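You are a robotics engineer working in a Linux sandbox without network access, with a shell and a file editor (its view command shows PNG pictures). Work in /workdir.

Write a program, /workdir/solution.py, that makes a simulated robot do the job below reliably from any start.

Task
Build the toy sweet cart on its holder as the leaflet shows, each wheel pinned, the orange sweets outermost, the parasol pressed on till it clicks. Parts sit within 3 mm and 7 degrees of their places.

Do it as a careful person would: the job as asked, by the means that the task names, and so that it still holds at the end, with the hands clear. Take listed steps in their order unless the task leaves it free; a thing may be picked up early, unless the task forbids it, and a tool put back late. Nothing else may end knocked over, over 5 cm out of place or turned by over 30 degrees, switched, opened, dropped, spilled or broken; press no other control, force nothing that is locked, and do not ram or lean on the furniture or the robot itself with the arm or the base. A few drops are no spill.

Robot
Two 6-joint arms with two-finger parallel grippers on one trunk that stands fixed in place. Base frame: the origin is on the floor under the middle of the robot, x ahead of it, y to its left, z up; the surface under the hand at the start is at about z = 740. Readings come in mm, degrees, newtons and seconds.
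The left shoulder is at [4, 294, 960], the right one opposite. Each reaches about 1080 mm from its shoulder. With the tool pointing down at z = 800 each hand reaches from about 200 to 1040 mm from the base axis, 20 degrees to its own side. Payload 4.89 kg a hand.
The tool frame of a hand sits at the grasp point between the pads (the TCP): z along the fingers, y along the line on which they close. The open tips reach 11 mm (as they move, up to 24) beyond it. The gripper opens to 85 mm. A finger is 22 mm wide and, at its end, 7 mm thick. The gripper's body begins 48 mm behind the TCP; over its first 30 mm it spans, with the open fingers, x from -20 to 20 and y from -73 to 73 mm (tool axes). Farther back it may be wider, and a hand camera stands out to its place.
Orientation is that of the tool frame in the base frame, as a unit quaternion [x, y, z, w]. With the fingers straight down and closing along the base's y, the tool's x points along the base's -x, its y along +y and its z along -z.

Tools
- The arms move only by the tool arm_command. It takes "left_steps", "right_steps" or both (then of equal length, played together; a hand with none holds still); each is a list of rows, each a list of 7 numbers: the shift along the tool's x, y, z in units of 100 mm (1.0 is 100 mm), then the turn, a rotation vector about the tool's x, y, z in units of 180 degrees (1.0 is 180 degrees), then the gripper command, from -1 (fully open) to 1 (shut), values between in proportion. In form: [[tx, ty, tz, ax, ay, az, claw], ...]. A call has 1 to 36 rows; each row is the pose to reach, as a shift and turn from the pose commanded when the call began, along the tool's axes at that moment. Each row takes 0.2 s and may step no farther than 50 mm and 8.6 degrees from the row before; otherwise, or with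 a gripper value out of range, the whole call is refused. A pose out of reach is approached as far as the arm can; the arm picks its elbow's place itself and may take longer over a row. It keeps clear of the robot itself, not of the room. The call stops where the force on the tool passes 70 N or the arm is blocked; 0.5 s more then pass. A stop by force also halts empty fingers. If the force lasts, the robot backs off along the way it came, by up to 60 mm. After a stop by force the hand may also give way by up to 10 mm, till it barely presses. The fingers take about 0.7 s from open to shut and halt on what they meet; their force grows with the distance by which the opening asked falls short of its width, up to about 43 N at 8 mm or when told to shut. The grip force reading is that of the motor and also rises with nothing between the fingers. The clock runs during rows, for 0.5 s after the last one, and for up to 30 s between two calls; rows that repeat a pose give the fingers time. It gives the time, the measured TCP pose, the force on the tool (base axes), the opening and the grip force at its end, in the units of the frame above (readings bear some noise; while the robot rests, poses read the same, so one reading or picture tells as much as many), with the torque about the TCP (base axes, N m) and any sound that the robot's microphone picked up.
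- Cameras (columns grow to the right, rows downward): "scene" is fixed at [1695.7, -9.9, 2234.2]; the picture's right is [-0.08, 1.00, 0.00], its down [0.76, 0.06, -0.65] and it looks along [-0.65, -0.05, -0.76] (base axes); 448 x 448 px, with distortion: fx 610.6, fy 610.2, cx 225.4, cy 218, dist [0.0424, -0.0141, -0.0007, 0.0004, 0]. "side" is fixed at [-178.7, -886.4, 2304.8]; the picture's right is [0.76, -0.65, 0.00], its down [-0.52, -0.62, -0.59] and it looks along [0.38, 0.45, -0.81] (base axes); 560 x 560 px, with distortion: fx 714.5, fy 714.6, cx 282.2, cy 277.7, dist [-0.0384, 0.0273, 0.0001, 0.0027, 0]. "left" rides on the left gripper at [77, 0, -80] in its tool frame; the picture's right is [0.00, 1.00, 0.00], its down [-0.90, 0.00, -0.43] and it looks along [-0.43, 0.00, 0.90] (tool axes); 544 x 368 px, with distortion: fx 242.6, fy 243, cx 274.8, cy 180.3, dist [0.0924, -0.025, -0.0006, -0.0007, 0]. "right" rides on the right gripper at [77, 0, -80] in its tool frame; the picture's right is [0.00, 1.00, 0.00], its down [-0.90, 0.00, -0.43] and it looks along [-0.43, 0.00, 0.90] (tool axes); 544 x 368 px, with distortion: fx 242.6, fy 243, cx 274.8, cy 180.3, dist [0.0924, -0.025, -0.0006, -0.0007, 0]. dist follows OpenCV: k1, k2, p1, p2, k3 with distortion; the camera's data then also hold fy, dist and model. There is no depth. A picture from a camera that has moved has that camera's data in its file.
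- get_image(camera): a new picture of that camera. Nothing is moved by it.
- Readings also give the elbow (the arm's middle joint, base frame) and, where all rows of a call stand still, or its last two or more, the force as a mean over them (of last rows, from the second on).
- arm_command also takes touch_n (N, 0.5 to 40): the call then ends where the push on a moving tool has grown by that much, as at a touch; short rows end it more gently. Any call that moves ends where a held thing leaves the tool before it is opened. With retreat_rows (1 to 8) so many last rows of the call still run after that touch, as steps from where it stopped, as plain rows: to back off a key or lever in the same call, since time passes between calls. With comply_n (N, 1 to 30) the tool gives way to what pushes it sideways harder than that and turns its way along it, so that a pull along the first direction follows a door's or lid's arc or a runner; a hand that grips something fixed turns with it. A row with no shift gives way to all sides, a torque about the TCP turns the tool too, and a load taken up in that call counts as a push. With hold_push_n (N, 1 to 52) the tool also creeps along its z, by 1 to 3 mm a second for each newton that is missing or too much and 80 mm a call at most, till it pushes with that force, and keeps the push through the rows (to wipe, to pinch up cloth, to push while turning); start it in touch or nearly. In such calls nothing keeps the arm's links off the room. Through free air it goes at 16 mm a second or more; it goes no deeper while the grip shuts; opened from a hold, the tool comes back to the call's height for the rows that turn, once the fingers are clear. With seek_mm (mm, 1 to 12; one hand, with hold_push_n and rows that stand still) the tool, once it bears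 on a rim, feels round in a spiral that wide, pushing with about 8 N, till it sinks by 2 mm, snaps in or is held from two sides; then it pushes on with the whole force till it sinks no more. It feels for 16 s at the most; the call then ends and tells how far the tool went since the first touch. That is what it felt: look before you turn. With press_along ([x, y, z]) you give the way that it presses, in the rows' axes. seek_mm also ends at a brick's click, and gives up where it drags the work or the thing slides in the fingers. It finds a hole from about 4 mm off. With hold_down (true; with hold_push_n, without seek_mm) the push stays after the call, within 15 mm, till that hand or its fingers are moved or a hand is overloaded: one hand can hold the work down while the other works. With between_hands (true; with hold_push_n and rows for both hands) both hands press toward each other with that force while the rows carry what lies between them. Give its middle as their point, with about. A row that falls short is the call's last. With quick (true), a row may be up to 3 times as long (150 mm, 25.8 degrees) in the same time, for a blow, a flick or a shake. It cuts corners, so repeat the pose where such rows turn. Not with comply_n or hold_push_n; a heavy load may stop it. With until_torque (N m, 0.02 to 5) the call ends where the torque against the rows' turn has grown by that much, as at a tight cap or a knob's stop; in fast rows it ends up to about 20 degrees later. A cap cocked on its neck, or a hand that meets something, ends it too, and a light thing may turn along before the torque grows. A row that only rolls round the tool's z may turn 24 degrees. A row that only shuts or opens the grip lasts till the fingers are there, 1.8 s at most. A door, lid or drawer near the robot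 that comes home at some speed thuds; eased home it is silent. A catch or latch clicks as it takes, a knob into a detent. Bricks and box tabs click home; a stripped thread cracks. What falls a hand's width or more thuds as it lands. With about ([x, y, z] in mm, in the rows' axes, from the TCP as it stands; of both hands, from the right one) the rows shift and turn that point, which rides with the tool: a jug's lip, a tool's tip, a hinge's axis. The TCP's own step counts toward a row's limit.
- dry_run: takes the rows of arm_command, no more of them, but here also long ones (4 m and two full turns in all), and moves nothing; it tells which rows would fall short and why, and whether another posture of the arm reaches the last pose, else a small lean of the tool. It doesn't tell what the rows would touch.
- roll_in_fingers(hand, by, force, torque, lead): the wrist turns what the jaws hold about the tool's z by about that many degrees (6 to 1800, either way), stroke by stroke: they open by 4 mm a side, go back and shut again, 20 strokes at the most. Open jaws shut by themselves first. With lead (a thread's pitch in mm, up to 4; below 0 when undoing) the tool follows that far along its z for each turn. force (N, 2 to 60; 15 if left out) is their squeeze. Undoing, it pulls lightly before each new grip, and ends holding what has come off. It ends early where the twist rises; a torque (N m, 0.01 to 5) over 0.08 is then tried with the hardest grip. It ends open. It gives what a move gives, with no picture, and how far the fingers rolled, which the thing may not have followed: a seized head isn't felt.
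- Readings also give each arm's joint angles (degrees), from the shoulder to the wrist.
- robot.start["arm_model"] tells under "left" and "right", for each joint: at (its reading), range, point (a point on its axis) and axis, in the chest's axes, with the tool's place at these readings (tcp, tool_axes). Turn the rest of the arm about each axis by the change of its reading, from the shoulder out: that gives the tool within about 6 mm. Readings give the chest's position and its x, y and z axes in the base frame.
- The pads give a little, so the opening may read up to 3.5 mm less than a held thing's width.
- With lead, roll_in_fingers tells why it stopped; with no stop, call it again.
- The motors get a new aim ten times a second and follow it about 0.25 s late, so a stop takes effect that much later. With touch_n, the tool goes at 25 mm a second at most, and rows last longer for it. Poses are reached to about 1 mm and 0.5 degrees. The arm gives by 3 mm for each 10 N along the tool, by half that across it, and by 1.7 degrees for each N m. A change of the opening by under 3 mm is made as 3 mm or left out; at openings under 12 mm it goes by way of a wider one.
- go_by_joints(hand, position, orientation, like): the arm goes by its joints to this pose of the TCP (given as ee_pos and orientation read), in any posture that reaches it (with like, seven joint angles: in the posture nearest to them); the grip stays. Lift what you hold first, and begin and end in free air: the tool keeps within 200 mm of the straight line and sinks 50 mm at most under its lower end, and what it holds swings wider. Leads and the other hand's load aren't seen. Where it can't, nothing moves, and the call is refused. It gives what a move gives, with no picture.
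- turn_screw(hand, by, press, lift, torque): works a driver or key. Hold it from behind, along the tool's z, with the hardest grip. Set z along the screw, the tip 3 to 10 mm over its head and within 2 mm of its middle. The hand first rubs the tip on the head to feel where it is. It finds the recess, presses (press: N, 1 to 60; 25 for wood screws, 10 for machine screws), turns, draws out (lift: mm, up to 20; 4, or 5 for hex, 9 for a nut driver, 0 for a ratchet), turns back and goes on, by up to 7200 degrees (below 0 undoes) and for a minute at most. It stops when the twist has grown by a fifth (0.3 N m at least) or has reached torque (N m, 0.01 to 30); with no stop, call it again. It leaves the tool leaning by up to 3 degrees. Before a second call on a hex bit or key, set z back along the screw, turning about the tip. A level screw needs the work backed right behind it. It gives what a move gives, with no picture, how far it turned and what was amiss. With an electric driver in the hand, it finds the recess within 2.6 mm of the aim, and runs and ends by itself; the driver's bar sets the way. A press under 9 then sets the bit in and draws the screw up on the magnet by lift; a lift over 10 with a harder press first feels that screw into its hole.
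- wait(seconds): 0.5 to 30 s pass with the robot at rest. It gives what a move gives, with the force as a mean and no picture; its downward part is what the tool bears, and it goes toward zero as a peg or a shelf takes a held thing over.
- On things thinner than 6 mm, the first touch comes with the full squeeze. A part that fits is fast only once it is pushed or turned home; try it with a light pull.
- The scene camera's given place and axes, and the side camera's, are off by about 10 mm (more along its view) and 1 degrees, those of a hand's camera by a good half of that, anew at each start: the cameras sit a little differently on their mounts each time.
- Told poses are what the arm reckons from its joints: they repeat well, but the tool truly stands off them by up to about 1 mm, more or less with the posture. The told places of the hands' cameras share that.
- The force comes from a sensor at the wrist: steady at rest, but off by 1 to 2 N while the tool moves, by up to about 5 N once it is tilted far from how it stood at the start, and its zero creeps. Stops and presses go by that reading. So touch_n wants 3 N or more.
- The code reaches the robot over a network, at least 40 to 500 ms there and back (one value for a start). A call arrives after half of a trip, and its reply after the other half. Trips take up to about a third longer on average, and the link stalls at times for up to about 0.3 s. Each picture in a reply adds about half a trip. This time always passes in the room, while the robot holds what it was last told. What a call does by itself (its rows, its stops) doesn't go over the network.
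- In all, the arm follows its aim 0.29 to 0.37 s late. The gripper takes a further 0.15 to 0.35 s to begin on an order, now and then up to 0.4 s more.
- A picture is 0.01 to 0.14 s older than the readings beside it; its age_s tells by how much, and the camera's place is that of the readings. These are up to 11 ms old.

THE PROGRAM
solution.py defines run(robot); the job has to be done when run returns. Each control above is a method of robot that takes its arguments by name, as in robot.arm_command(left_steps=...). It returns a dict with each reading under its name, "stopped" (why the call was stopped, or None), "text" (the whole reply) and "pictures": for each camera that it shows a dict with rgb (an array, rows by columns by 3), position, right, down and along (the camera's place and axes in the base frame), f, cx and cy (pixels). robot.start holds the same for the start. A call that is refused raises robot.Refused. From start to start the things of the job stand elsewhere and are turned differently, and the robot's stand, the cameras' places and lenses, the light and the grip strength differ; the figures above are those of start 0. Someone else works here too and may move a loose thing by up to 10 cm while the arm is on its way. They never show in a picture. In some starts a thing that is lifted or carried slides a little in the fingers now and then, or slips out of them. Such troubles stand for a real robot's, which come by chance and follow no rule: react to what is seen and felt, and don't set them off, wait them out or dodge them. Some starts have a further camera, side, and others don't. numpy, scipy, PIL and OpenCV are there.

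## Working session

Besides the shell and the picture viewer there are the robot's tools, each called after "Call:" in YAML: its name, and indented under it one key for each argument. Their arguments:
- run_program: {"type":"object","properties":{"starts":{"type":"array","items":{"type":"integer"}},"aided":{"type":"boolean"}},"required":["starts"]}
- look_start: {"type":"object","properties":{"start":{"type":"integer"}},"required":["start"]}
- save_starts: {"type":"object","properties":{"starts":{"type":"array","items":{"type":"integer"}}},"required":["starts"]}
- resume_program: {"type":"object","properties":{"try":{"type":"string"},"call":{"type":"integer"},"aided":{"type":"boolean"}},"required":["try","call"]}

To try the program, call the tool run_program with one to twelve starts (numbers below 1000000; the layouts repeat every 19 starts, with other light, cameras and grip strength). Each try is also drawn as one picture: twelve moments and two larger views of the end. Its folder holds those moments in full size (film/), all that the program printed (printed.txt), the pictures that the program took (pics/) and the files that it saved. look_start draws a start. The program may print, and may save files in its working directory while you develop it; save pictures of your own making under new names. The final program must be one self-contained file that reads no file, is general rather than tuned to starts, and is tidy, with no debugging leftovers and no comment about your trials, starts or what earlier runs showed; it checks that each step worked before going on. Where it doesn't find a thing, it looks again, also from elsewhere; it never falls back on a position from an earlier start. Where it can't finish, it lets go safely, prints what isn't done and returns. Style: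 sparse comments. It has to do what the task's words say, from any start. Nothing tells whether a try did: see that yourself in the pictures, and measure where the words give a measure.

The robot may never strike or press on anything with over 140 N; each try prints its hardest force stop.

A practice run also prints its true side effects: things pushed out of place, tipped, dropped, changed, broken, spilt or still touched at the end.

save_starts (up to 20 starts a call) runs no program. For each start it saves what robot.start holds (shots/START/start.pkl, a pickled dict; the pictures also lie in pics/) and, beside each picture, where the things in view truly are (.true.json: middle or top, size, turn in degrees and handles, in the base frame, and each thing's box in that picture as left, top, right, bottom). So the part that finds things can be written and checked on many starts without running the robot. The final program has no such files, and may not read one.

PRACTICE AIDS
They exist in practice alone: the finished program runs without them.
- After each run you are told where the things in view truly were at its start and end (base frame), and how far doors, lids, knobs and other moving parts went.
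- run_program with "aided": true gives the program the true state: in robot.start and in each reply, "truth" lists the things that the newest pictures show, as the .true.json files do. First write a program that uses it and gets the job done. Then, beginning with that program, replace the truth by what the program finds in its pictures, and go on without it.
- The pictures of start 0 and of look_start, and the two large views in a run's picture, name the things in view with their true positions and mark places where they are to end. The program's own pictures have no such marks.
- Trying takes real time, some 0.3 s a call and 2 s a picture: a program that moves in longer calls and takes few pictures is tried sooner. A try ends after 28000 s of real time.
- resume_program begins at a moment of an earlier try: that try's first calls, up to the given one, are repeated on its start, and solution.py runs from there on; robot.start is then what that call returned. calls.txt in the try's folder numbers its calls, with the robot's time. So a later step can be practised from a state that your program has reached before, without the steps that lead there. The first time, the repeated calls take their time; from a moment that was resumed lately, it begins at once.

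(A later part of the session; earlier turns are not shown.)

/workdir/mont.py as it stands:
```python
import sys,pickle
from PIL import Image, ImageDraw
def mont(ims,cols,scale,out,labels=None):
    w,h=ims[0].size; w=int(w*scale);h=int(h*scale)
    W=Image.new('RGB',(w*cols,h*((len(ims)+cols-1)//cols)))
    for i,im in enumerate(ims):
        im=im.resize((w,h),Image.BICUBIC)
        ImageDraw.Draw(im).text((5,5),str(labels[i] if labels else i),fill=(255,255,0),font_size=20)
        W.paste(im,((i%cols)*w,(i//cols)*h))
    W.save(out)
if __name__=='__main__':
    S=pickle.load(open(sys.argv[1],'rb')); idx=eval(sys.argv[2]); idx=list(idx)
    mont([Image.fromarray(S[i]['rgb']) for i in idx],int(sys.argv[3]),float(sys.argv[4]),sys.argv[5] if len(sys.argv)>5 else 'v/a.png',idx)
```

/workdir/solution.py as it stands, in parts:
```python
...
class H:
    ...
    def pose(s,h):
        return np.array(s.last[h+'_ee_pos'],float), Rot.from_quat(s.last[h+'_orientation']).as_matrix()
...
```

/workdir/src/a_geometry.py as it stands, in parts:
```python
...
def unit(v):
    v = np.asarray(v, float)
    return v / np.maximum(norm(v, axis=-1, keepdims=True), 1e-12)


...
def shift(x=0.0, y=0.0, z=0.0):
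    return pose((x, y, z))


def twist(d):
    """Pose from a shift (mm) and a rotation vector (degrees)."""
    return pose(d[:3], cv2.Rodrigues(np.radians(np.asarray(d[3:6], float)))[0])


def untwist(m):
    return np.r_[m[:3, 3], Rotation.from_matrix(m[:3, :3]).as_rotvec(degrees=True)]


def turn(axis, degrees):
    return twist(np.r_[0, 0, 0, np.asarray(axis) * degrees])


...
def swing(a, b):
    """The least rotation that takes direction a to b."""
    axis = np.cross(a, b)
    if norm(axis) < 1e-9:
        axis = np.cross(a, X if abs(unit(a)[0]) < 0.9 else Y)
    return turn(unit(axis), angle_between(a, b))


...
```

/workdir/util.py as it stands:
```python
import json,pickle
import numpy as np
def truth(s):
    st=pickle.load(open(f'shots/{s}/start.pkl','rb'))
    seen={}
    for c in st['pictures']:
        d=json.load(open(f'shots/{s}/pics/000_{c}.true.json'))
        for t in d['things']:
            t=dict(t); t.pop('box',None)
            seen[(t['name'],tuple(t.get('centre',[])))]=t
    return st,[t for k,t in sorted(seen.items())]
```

View /workdir/v/a.png

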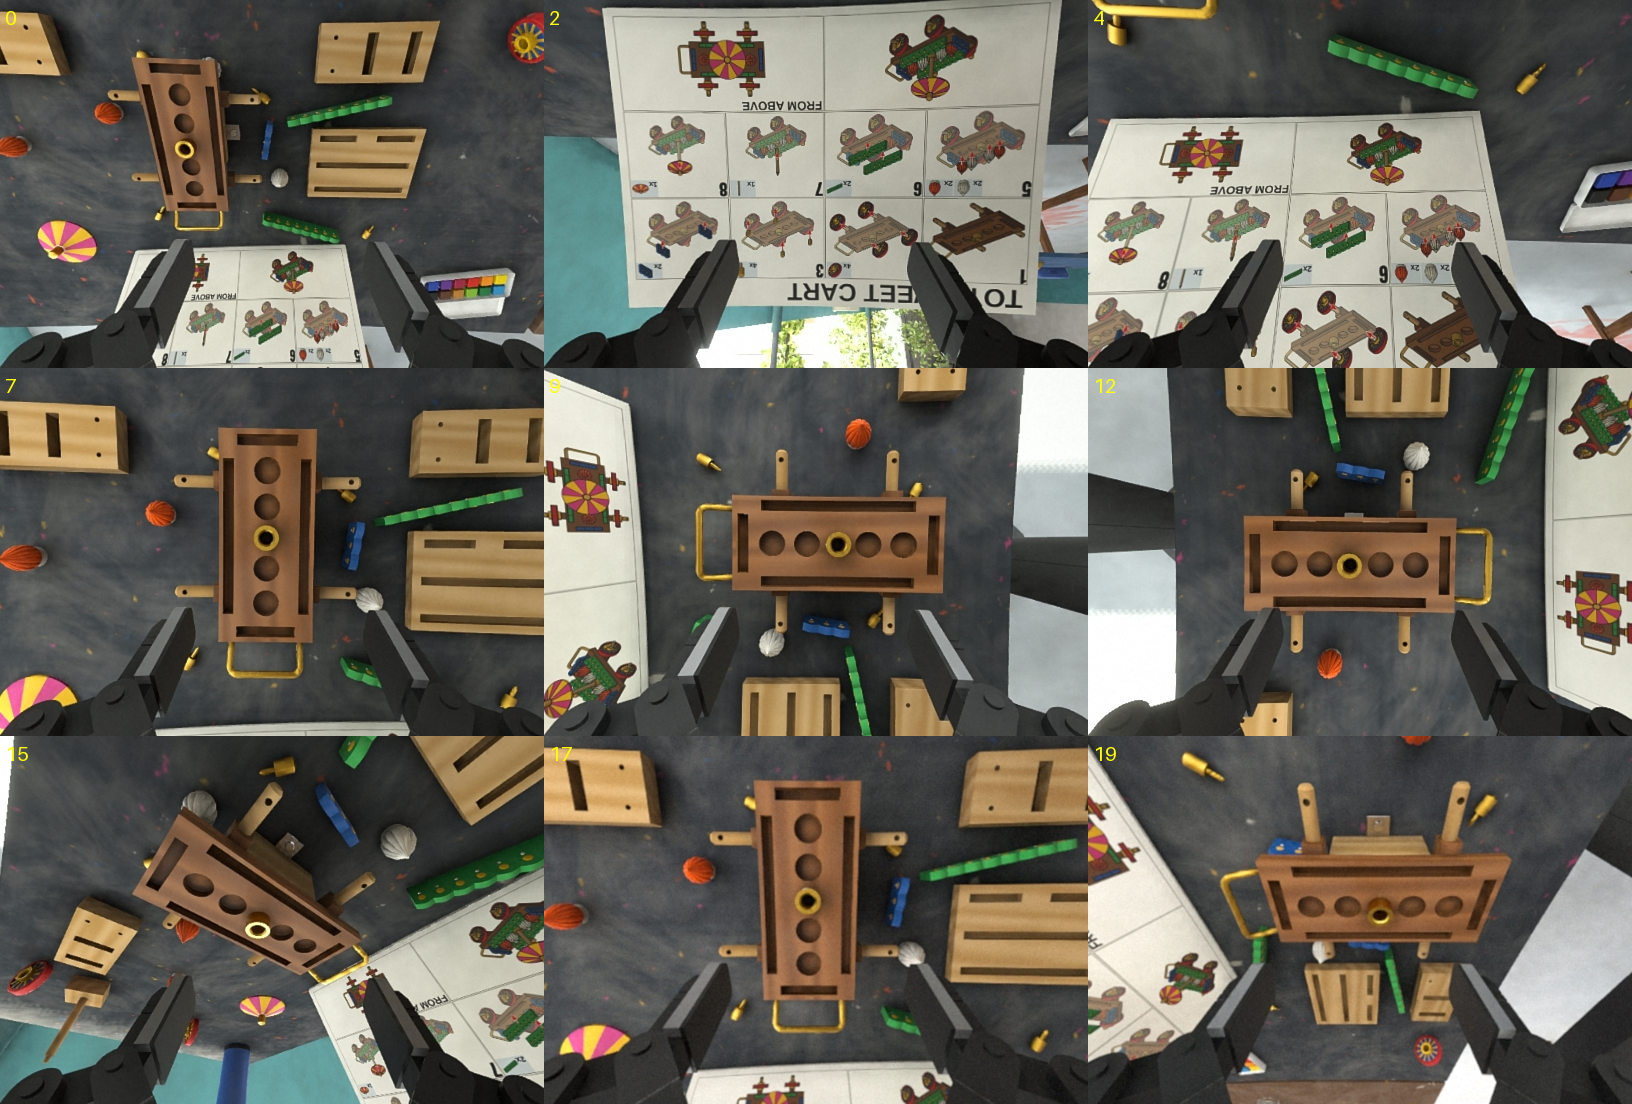

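```bash
cd /workdir; python3 - <<'E'
from mont import mont
from PIL import Image
ims=[Image.open(f'shots/{s}/pics/000_scene.png').crop((0,150,448,448)) for s in range(19)]
mont(ims,4,1.0,'v/a.png')
E
```

```text
(no output)
```

View /workdir/v/a.png

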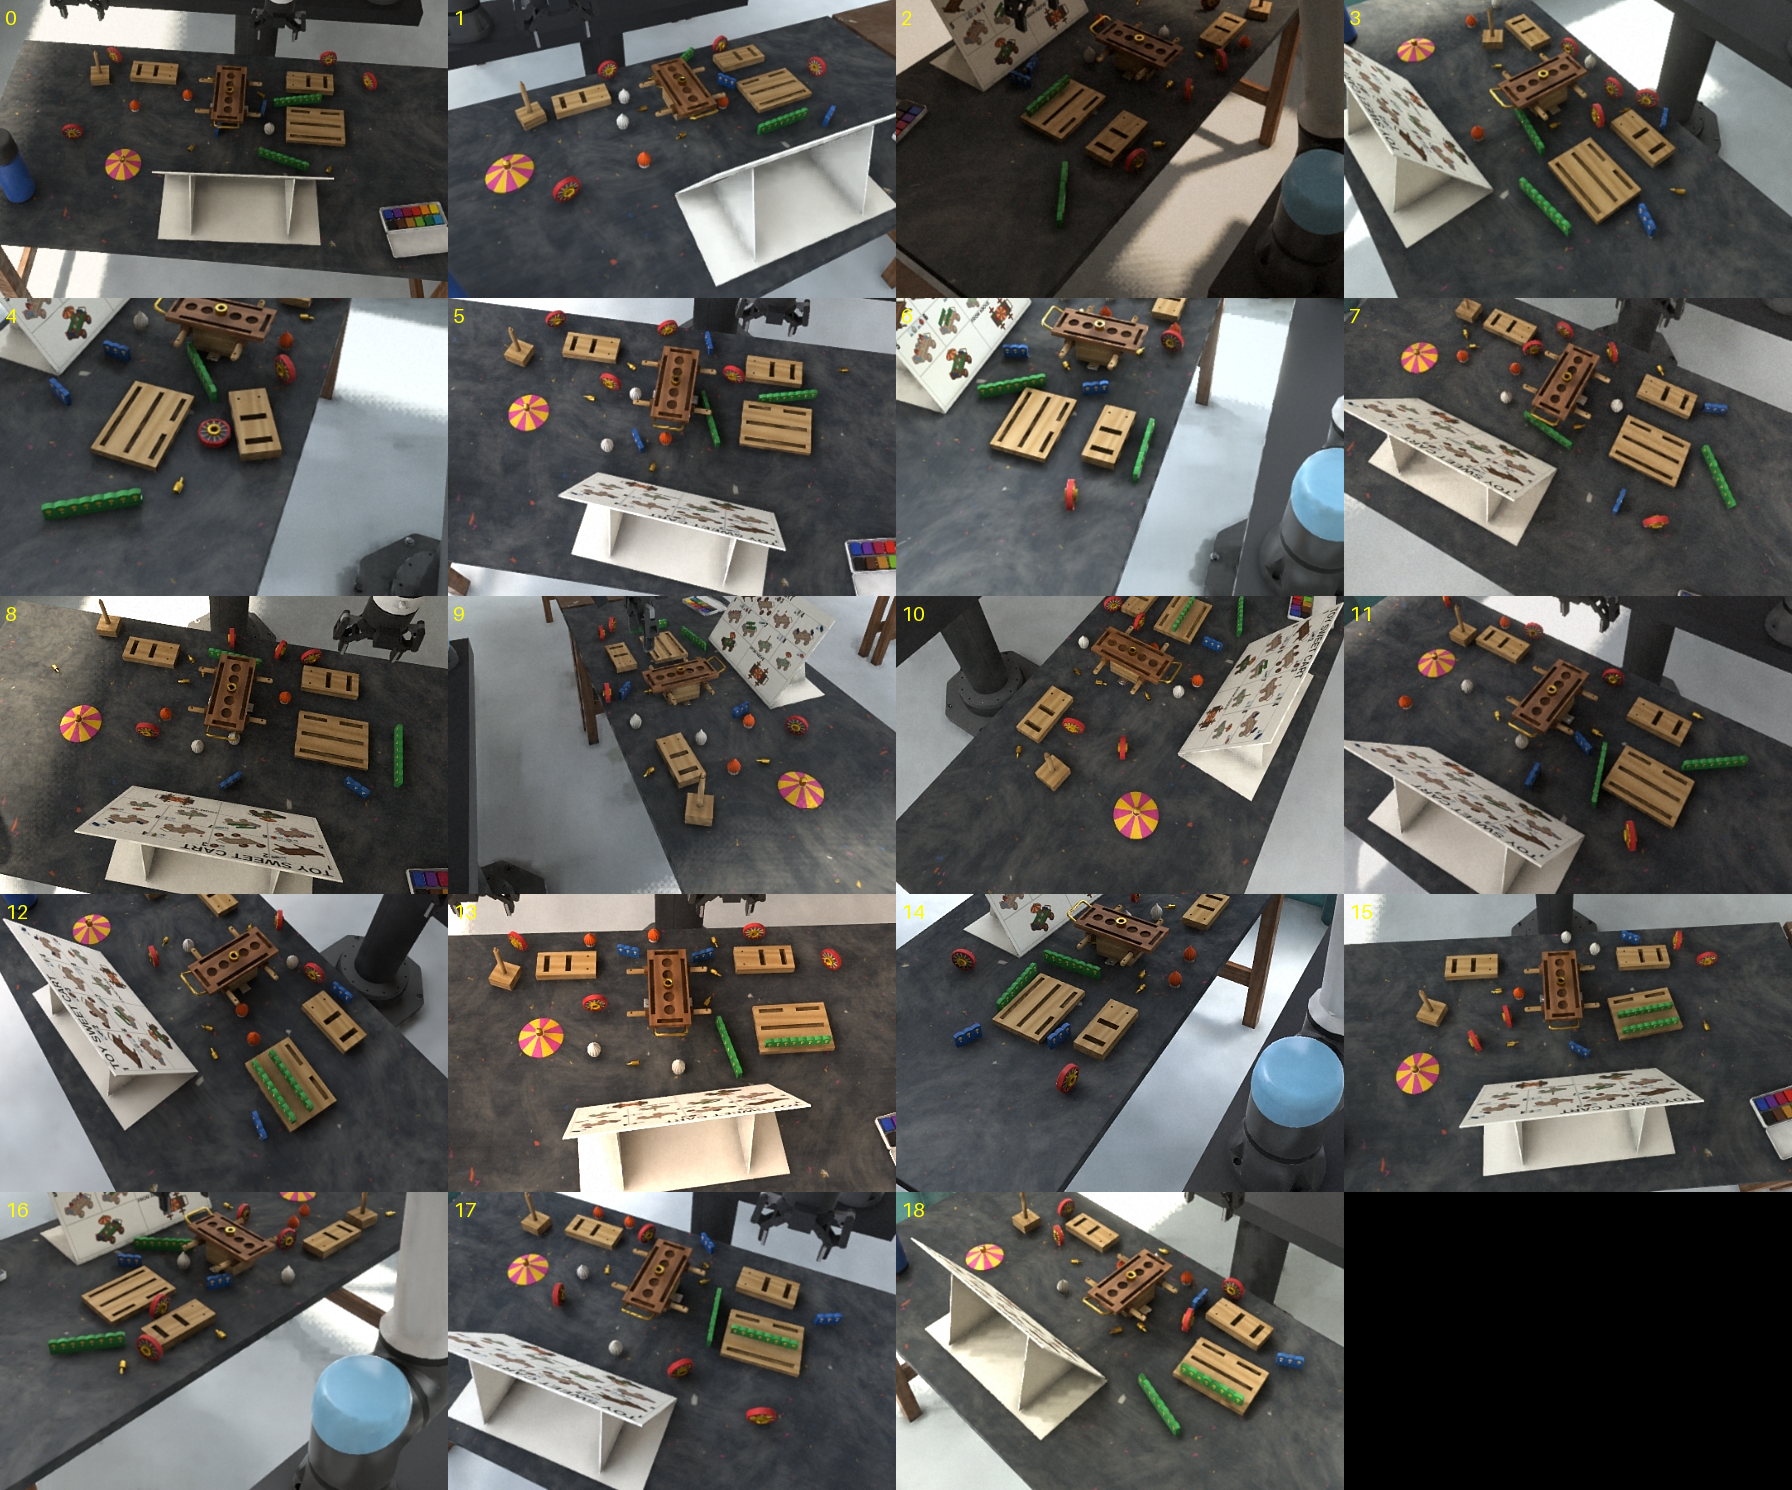

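```bash
cd /workdir; python3 - <<'E'
from util import *
for s in range(19):
    st,th=truth(s)
    print(s,st['left_ee_pos'],st['left_orientation'],st['right_ee_pos'],st['right_orientation'],st['chest position'],st['arm_model']['left']['point'][0], st['left_opening'])
st,th=truth(3)
print(st['pictures']['left']['position'],st['pictures']['left']['right'],st['pictures']['left']['down'],st['pictures']['left']['along'])
E
ls runs/004_start0 runs/004_start0/film | head -30; cat runs/004_start0/calls.txt | head; head -20 runs/004_start0/printed.txt
```

```text
0 [558.4, 49.8, 1055.0] [0.0, 1.0, 0.0, 0.0] [588.0, -455.7, 1115.6] [0.0, 1.0, 0.0, 0.0] [-0.0, 0.2, 960.0] [60.0, 420.0, 0.0] 85.0
1 [490.9, 383.8, 1089.6] [0.0, 1.0, 0.0, 0.0] [602.0, -190.4, 1050.9] [0.0, 1.0, 0.0, 0.0] [-0.0, -0.1, 960.0] [60.0, 420.0, 0.0] 85.3
2 [664.4, 384.0, 1056.3] [0.0, 1.0, 0.0, 0.0] [530.0, -181.1, 1132.8] [-0.001, 1.0, 0.001, 0.0] [0.0, -0.1, 959.8] [60.0, 420.0, 0.0] 85.2
3 [496.4, 260.3, 1144.6] [0.0, 1.0, 0.0, 0.001] [596.1, -267.0, 1091.9] [0.0, 1.0, 0.0, 0.001] [0.1, 0.1, 960.1] [60.0, 420.0, 0.0] 85.1
4 [605.7, 139.4, 1049.0] [-0.001, 1.0, -0.001, 0.0] [551.6, -432.3, 1132.3] [0.0, 1.0, 0.0, 0.001] [0.2, 0.0, 960.3] [60.0, 420.0, 0.0] 85.2
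5 [547.5, 122.8, 1048.6] [0.0, 1.0, 0.0, 0.001] [530.6, -469.0, 1133.9] [0.0, 1.0, 0.0, 0.0] [0.0, 0.2, 960.1] [60.0, 420.0, 0.0] 85.3
6 [551.7, 97.8, 1123.2] [0.0, 1.0, 0.0, 0.0] [544.1, -456.9, 1065.9] [0.001, 1.0, 0.0, 0.001] [-0.2, 0.2, 959.9] [60.0, 420.0, 0.0] 85.2
7 [549.5, 110.9, 1076.6] [0.0, 1.0, 0.0, 0.0] [569.5, -310.8, 1055.1] [0.0, 1.0, 0.0, 0.0] [-0.1, 0.0, 960.0] [60.0, 420.0, 0.0] 85.1
8 [676.0, 389.4, 1057.7] [0.0, 1.0, 0.0, -0.001] [525.2, -195.1, 1128.4] [0.001, 1.0, 0.001, 0.001] [-0.0, 0.1, 959.9] [60.0, 420.0, 0.0] 85.1
9 [494.2, 378.2, 1043.5] [0.001, 1.0, 0.0, 0.0] [554.8, -79.0, 1064.1] [0.0, 1.0, 0.001, 0.001] [-0.2, -0.2, 959.8] [60.0, 420.0, 0.0] 85.1
10 [519.8, 210.0, 1128.2] [0.0, 1.0, 0.0, 0.0] [539.6, -149.7, 1145.8] [-0.001, 1.0, 0.0, -0.001] [-0.1, 0.2, 960.0] [60.0, 420.0, 0.0] 85.2
11 [560.2, 24.8, 1037.8] [0.0, 1.0, 0.0, 0.0] [501.6, -419.5, 1077.2] [0.0, 1.0, 0.0, 0.001] [0.0, -0.1, 960.0] [60.0, 420.0, 0.0] 85.2
12 [519.9, 209.7, 1121.7] [0.0, 1.0, 0.0, 0.0] [628.9, -320.5, 1097.8] [0.0, 1.0, 0.0, 0.0] [0.1, -0.1, 959.9] [60.0, 420.0, 0.0] 85.2
13 [559.0, 39.4, 1067.9] [0.0, 1.0, 0.0, 0.0] [568.0, -421.1, 1097.8] [0.0, 1.0, 0.0, 0.0] [-0.1, 0.1, 960.0] [60.0, 420.0, 0.0] 85.3
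14 [536.9, 161.0, 1087.7] [-0.001, 1.0, 0.0, 0.0] [527.6, -187.6, 1138.8] [-0.001, 1.0, 0.0, 0.0] [0.0, -0.0, 959.8] [60.0, 420.0, 0.0] 85.2
15 [606.1, 263.0, 1086.6] [0.0, 1.0, 0.0, 0.0] [514.0, -223.4, 1067.5] [0.001, 1.0, 0.001, 0.0] [0.0, 0.2, 960.0] [60.0, 420.0, 0.0] 85.1
16 [564.8, 290.6, 1037.9] [-0.001, 1.0, -0.001, 0.001] [533.9, -171.0, 1081.2] [0.0, 1.0, 0.0, 0.0] [0.0, 0.1, 960.1] [60.0, 420.0, 0.0] 85.2
17 [629.3, 294.9, 1085.5] [0.0, 1.0, 0.001, 0.001] [520.1, -208.5, 1073.5] [0.0, 1.0, 0.0, -0.001] [-0.1, -0.1, 960.0] [60.0, 420.0, 0.0] 85.3
18 [547.7, 120.4, 1069.5] [0.0, 1.0, -0.001, 0.001] [634.9, -311.8, 1118.6] [0.001, 1.0, -0.001, 0.001] [-0.0, 0.0, 959.9] [60.0, 420.0, 0.0] 85.2
[ 419.5  260.8 1224.5] [ 6.e-04  1.e+00 -9.e-04] [ 9.023e-01 -2.000e-04  4.310e-01] [ 0.431  -0.001  -0.9023]
runs/004_start0:
calls.txt
film
film.png
pics
printed.txt
shots.pkl
solution.py

runs/004_start0/film:
00_0s.png
01_15s.png
02_21s.png
03_33s.png
04_44s.png
05_57s.png
06_63s.png
07_76s.png
08_88s.png
09_101s.png
10_107s.png
11_114s.png
1 1.4 s arm_command
2 4.9 s arm_command
3 8.5 s arm_command
4 8.7 s get_image
5 10.1 s arm_command
6 10.2 s get_image
7 12.4 s arm_command
8 12.5 s get_image
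9 12.8 s get_image
10 13.0 s get_image
left move [ 520   60 1050] err [ 0.4 -0.1  0.4] [0. 0. 0.] stop None pics [] t 1.17 clock 1.4 J [24.8, 11.6, 0.0, 90.7, 102.4, 90.0, 24.8]
left move [ 520   60 1050] err [-0.3 -0.3 -0.8] [0.08 0.08 0.08] stop None pics [] t 2.77 clock 4.9 J [24.8, 11.7, 0.0, 90.8, 102.4, 90.0, 114.9]
right move [ 520.  -147.9 1222.1] err [ 0.6   0.62 -0.18] [-0.21 -0.11 -0.14] stop None pics [] t 2.87 clock 8.5 J [-5.7, -5.8, 0.0, 94.6, 82.5, 41.0, -98.4]
shot 0 grip 3.05 ['stopped', 'text', 'taken']
grip -1 85.0 0.2
shot 1 gripfar 1.12 ['stopped', 'text', 'taken']
right move [ 520.   -17.3 1119.3] err [-1.1   0.08  0.71] [ 0.08  0.18 -0.18] stop None pics [] t 1.88 clock 12.4 J [8.7, 3.1, 0.0, 108.6, 123.5, 36.3, -75.1]
shot 2 grip 1.15 ['stopped', 'text', 'taken']
shot 3 g-1.0 0.84 ['stopped', 'text', 'taken']
shot 4 g-1.0 0.86 ['stopped', 'text', 'taken']
grip -0.3 55.4 0.0
shot 5 g-0.3 1.22 ['stopped', 'text', 'taken']
shot 6 g-0.3 0.79 ['stopped', 'text', 'taken']
grip 0.3 29.2 0.0
shot 7 g0.3 1.04 ['stopped', 'text', 'taken']
shot 8 g0.3 0.91 ['stopped', 'text', 'taken']
grip 0.7 12.5 0.0
shot 9 g0.7 0.93 ['stopped', 'text', 'taken']
shot 10 g0.7 0.73 ['stopped', 'text', 'taken']
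grip 1.0 0.0 31.1
```

```bash
mkdir -p /workdir/dev; cd /workdir; cat > src/b_hand.py <<'E'


# ---------------------------------------------------------------- the hands

TABLE = 740.0
WIDE = 85.0
MOUNT = pose((76.8, 0, -79.95), np.c_[Y, unit((-0.9026, 0, -0.4305)), unit((-0.4305, 0, 0.9026))])
DOWNWARD = pose(rotation=np.diag([-1.0, 1, -1]))


class Trouble(Exception):
    """A step did not go as it should."""


def fingertip(opening):
    """How far the tips reach beyond the TCP."""
    return np.sqrt(57 ** 2 - (opening / 2 - 6) ** 2) - 33


def gripper_boxes(opening):
    """Lower and upper corners in the tool frame; y is mirrored."""
    h, tip = opening / 2, fingertip(opening)
    boxes = np.array([
        (-11, 11, h, h + 7, tip - 37, tip),
        (-7.5, 7.5, h, h + 12.5, tip - 37, tip - 8),
        (-13.5, 13.5, h, h + 18, tip - 50, tip - 36),
        (-20, 20, h, h + 33, tip - 58, tip - 45),
        (-20, 20, max(h - 25, 0), min(h + 45, 75), tip - 75, tip - 56),
        (-20, 20, 0, min(h + 62, 75), -100, -49),
        (-38, 38, 0, 38, -150, -85),
        (-57, -20, 0, 22, -122, -79),
        (20, 99, 0, 17, -114, -79)])
    return boxes[:, ::2], boxes[:, 1::2]


class Hand:
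    def __init__(self, robot, name):
        self.robot, self.name = robot, name
        self.side = 1 if name == "left" else -1
        model = robot.start["arm_model"][name]
        points, axes = np.array(model["point"], float), np.array(model["axis"], float)
        self.base = np.array(robot.start["chest position"]) + points[0]
        self.upper = norm(np.cross(points[3] - points[1], axes[1]))
        self.fore = norm(np.cross(points[4] - points[3], axes[1]))
        self.offset = (points[5] - points[0]) @ axes[1]
        self.wrist = abs((points[6] - points[5]) @ axes[5])
        self.length = abs((model["tcp"] - points[5]) @ axes[6])
        self.limits = np.delete(np.array(model["range"], float), 2, axis=0)
        self.limits[2, 0] = 15
        self.limits[4] = (18, 158)
        self.mount = MOUNT
        self.calibrated = False
        self.balance = None
        self.claw = -1.0
        self.held = None
        self.read(robot.start)

    def read(self, reply):
        self.reply = reply
        self.tool = pose(reply[self.name + "_ee_pos"],
                         Rotation.from_quat(reply[self.name + "_orientation"]).as_matrix())
        self.opening = float(np.clip(reply[self.name + "_opening"], 0, WIDE))
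        self.force = np.array(reply[self.name + "_contact_force"], float)

    def posture(self, tool, spare=3):
        """Joint angles and the chain of points from the wrist to the elbow, or None."""
        centre = tool[:3, 3] - self.length * tool[:3, 2] - self.base
        out = np.hypot(centre[0], centre[1])
        if out < abs(self.offset) + 90:
            return None
        yaw = np.arctan2(centre[1], centre[0]) - np.arcsin(self.offset / out)
        ahead, across = np.array([np.cos(yaw), np.sin(yaw), 0]), np.array([-np.sin(yaw), np.cos(yaw), 0])
        pitch = np.arctan2(-tool[:3, 2] @ ahead, -tool[2, 2])
        link = np.cos(pitch) * ahead - np.sin(pitch) * Z
        end = centre - self.wrist * link
        r, h = end @ ahead, end[2]
        bend = (r * r + h * h - self.upper ** 2 - self.fore ** 2) / (2 * self.upper * self.fore)
        if abs(bend) > 1:
            return None
        bend = np.arccos(bend)
        lift = np.arctan2(r, h) - np.arctan2(self.fore * np.sin(bend), self.upper + self.fore * np.cos(bend))
        angles = np.degrees([-self.side * yaw, lift, bend, lift + bend - pitch,
                             np.arccos(np.clip(-self.side * tool[:3, 2] @ across, -1, 1)),
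                             np.arctan2(-self.side * tool[:3, 1] @ link, -tool[:3, 0] @ link)])
        if (angles < self.limits[:, 0] + spare).any() or (angles > self.limits[:, 1] - spare).any():
            return None
        elbow = self.upper * (np.sin(lift) * ahead + np.cos(lift) * Z)
        chain = np.array([centre + 55 * tool[:3, 2], centre, end, end - self.offset * across, elbow])
        return angles, chain + self.base

    def line(self, start, end, step=45.0, degrees=8.0):
        """Poses on a straight line, with the last joint turning evenly; None if out of reach."""
        ends = [self.posture(p, spare=0) for p in (start, end)]
        if any(e is None for e in ends):
            return None
        rolls = [e[0][5] for e in ends]
        lean = untwist(swing(start[:3, 2], end[:3, 2]))
        count = int(max(norm(end[:3, 3] - start[:3, 3]) / step, untwist(inv(start) @ end)[3:].max() / degrees))
        while True:
            count += 1
            poses = [start]
            for t in np.arange(1, count) / count:
                p = pose(start[:3, 3] * (1 - t) + end[:3, 3] * t, (twist(lean * t) @ start)[:3, :3])
                found = self.posture(p, spare=0) or self.posture(p @ turn(Z, 90), spare=0)
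                if found is None:
                    return None
                if self.posture(p, spare=0) is None:
                    p = p @ turn(Z, 90)
                poses.append(p @ turn(Z, self.side * (found[0][5] - rolls[0] * (1 - t) - rolls[1] * t)))
            poses.append(end)
            most = max(norm(untwist(inv(a) @ b)[3:]) for a, b in zip(poses, poses[1:]))
            if most <= degrees:
                return poses[1:]
            count = max(count, int(count * most / degrees) - 1)
            if count > 150:
                return None

    def command(self, steps, **options):
        """Runs rows given as poses relative to the tool as it stands."""
        rows = [[*map(float, untwist(s) / (100, 100, 100, 180, 180, 180)), self.claw] for s in steps]
        self.read(self.robot.arm_command(**{self.name + "_steps": rows}, **options))
        return self.reply["stopped"]

    def follow(self, poses, **options):
        poses = list(poses)
        while poses:
            steps = [inv(self.tool) @ p for p in poses[:34]]
            turned = [k for k, s in enumerate(steps) if norm(untwist(s)[3:]) > 160]
            steps = steps[:turned[0]] if turned else steps
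            poses = poses[len(steps):]
            stopped = self.command(steps if poses or options else steps + steps[-1:], **options)
            if stopped:
                return stopped
        return None

    def nudge(self, step, pace=20.0, **options):
        """A straight move, given in the tool's own frame."""
        d = untwist(step)
        count = int(max(norm(d[:3]) / pace, norm(d[3:]) / 6)) + 1
        return self.command([twist(d * k / count) for k in (*range(1, count + 1), count)], **options)

    def slide(self, offset, **options):
        """A straight move, given in the base frame."""
        return self.nudge(pose(self.tool[:3, :3].T @ offset), **options)

    def set_opening(self, opening):
        self.claw = float(np.clip(1 - 2 * opening / WIDE, -1, 1))

    def grip(self, opening):
        self.set_opening(opening)
        self.command([pose()] * 2)

    def picture(self):
        view = View(self.robot.get_image(camera=self.name)["pictures"][self.name], self)
        self.tool = view.tool
        return view
E
cat > dev/build.py <<'E'
import glob,sys
def source(extra=()):
    s=''.join(open(f).read() for f in sorted(glob.glob('/workdir/src/*.py')))
    for e in extra: s+='\n\n'+open(e).read()
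    return s
if __name__=='__main__':
    open('/workdir/solution.py','w').write(source(sys.argv[1:]))
E
cat > dev/env.py <<'E'
import glob,pickle,json,time,os,sys
os.chdir('/workdir'); sys.path.insert(0,'/workdir')
for _f in sorted(glob.glob('/workdir/src/*.py')): exec(compile(open(_f).read(),_f,'exec'),globals())
np.set_printoptions(suppress=True,precision=2,linewidth=200)
class Fake:
    def __init__(s,start): s.start=start
def start_of(n): return pickle.load(open(f'shots/{n%19}/start.pkl','rb'))
E
python3 - <<'E'
exec(open('/workdir/dev/env.py').read())
r=Fake(start_of(0)); H={n:Hand(r,n) for n in('left','right')}
for h in H.values(): print(h.upper,h.fore,h.offset,h.wrist,h.length)
S=pickle.load(open('runs/003_start0/shots.pkl','rb'))+pickle.load(open('runs/004_start0/shots.pkl','rb'))
for s in S[::3]:
    T=pose(s['p'],Rotation.from_quat(s['q']).as_matrix()); p=H[s['cam']].posture(T,0)
    print(s['cam'],None if p is None else p[0]-np.delete(s['J'],2),s['J'])
h=H['left']; t=time.time()
L=h.line(h.tool,shift(600,200,900)@turn(Z,150)@turn(Y,30)@DOWNWARD); print(len(L),time.time()-t,[round(h.posture(p,0)[0][5]) for p in L])
h=H['right']; L=h.line(shift(600,-200,900)@turn(Z,-150)@turn(Y,30)@DOWNWARD,shift(700,0,900)@turn(Z,150)@turn(Y,30)@DOWNWARD); print(len(L),time.time()-t,[round(h.posture(p,0)[0][5]) for p in L])
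E
```

```text
424.9913298484216 391.96588271465083 -134.07379999999995 100.03343999999996 242.01731
425.0004124727291 392.0082564118143 134.01669 99.97910000000002 242.00627999999998
left [-0.02  0.04 -0.06 -0.01  0.   -0.02] [24.2, 16.6, 0.0, 84.5, 101.1, 90.0, 24.2]
left [-0.    0.   -0.08 -0.04  0.02 -0.09] [32.4, 46.6, 0.0, 64.1, 145.5, 109.7, 26.0]
left [-0.02  0.02 -0.03 -0.03  0.01 -0.01] [29.0, 54.1, 0.0, 42.3, 109.2, 97.1, 28.2]
left [-0.    0.08 -0.07 -0.09 -0.05  0.02] [21.5, 25.4, 0.0, 93.8, 128.2, 68.2, 113.2]
left [-0.01  0.02 -0.01  0.03  0.11 -0.03] [39.3, 46.9, 0.0, 51.3, 82.8, 107.9, -48.4]
left [-0.02 -0.02  0.01  0.09 -0.05  0.06] [26.6, 19.7, 0.0, 106.3, 144.2, 82.4, -22.2]
right [ 0.01 -0.   -0.09 -0.09  0.07 -0.08] [17.1, 12.6, 0.0, 112.5, 138.0, 83.1, -27.2]
right [-0.18  0.02  0.05  0.05 -0.14 -0.16] [-36.0, -13.4, 0.0, 142.0, 140.0, 81.3, -35.6]
right [-0.03  0.    0.1   0.12 -0.03  0.03] [-5.2, 54.2, 0.0, 47.7, 78.4, 91.8, -5.0]
right [-0.06 -0.08  0.1   0.23  0.    0.12] [8.7, 3.1, 0.0, 108.6, 123.5, 36.3, -75.1]
right [-0.   -0.05  0.13  0.22 -0.02  0.14] [8.6, 3.1, 0.0, 108.6, 123.5, 36.2, -75.1]
left [ 0.03  0.01 -0.03 -0.04  0.04  0.02] [24.8, 11.7, 0.0, 90.8, 102.4, 90.0, 114.9]
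right [-0.   -0.05  0.13  0.22 -0.02  0.14] [8.6, 3.1, 0.0, 108.6, 123.5, 36.2, -75.1]
right [-0.02 -0.1   0.07  0.02  0.02 -0.01] [-5.8, -5.6, 0.0, 94.4, 81.9, 40.9, -99.3]
right [-0.02  0.01 -0.09 -0.16  0.06 -0.23] [8.7, 3.3, 0.0, 108.5, 123.9, 36.2, -74.8]
right [ 0.03 -0.08  0.04  0.02  0.06  0.04] [-23.8, 30.9, 0.0, 113.7, 166.8, 80.4, -21.7]
right [-0.01  0.03 -0.03 -0.04  0.01  0.  ] [6.3, 43.4, 0.0, 80.0, 119.7, 119.6, 97.2]
right [-0.05  0.   -0.04 -0.07 -0.14 -0.15] [-9.8, 24.0, 0.0, 136.7, 189.5, 85.0, -8.5]
right [ 0.01 -0.02  0.07  0.01  0.02 -0.02] [14.9, 51.0, 0.0, 65.9, 105.5, 100.4, -44.5]
left [-0.06  0.   -0.08 -0.1  -0.05 -0.03] [14.8, 41.5, 0.0, 95.7, 161.6, 89.3, -1.3]
left [ 0.02 -0.02  0.04  0.08  0.    0.11] [9.3, 28.6, 0.0, 78.5, 87.1, 87.0, 8.8]
20 0.007714748382568359 [31, 37, 44, 51, 57, 64, 70, 77, 84, 90, 97, 104, 110, 117, 123, 130, 137, 143, 150, 156]
40 0.02349853515625 [149, 143, 136, 129, 122, 115, 108, 101, 94, 87, 80, 73, 66, 59, 52, 45, 38, 31, 24, 17, 10, 3, -4, -11, -18, -25, -32, -39, -46, -53, -60, -67, -74, -81, -88, -95, -102, -109, -115, -122]
```

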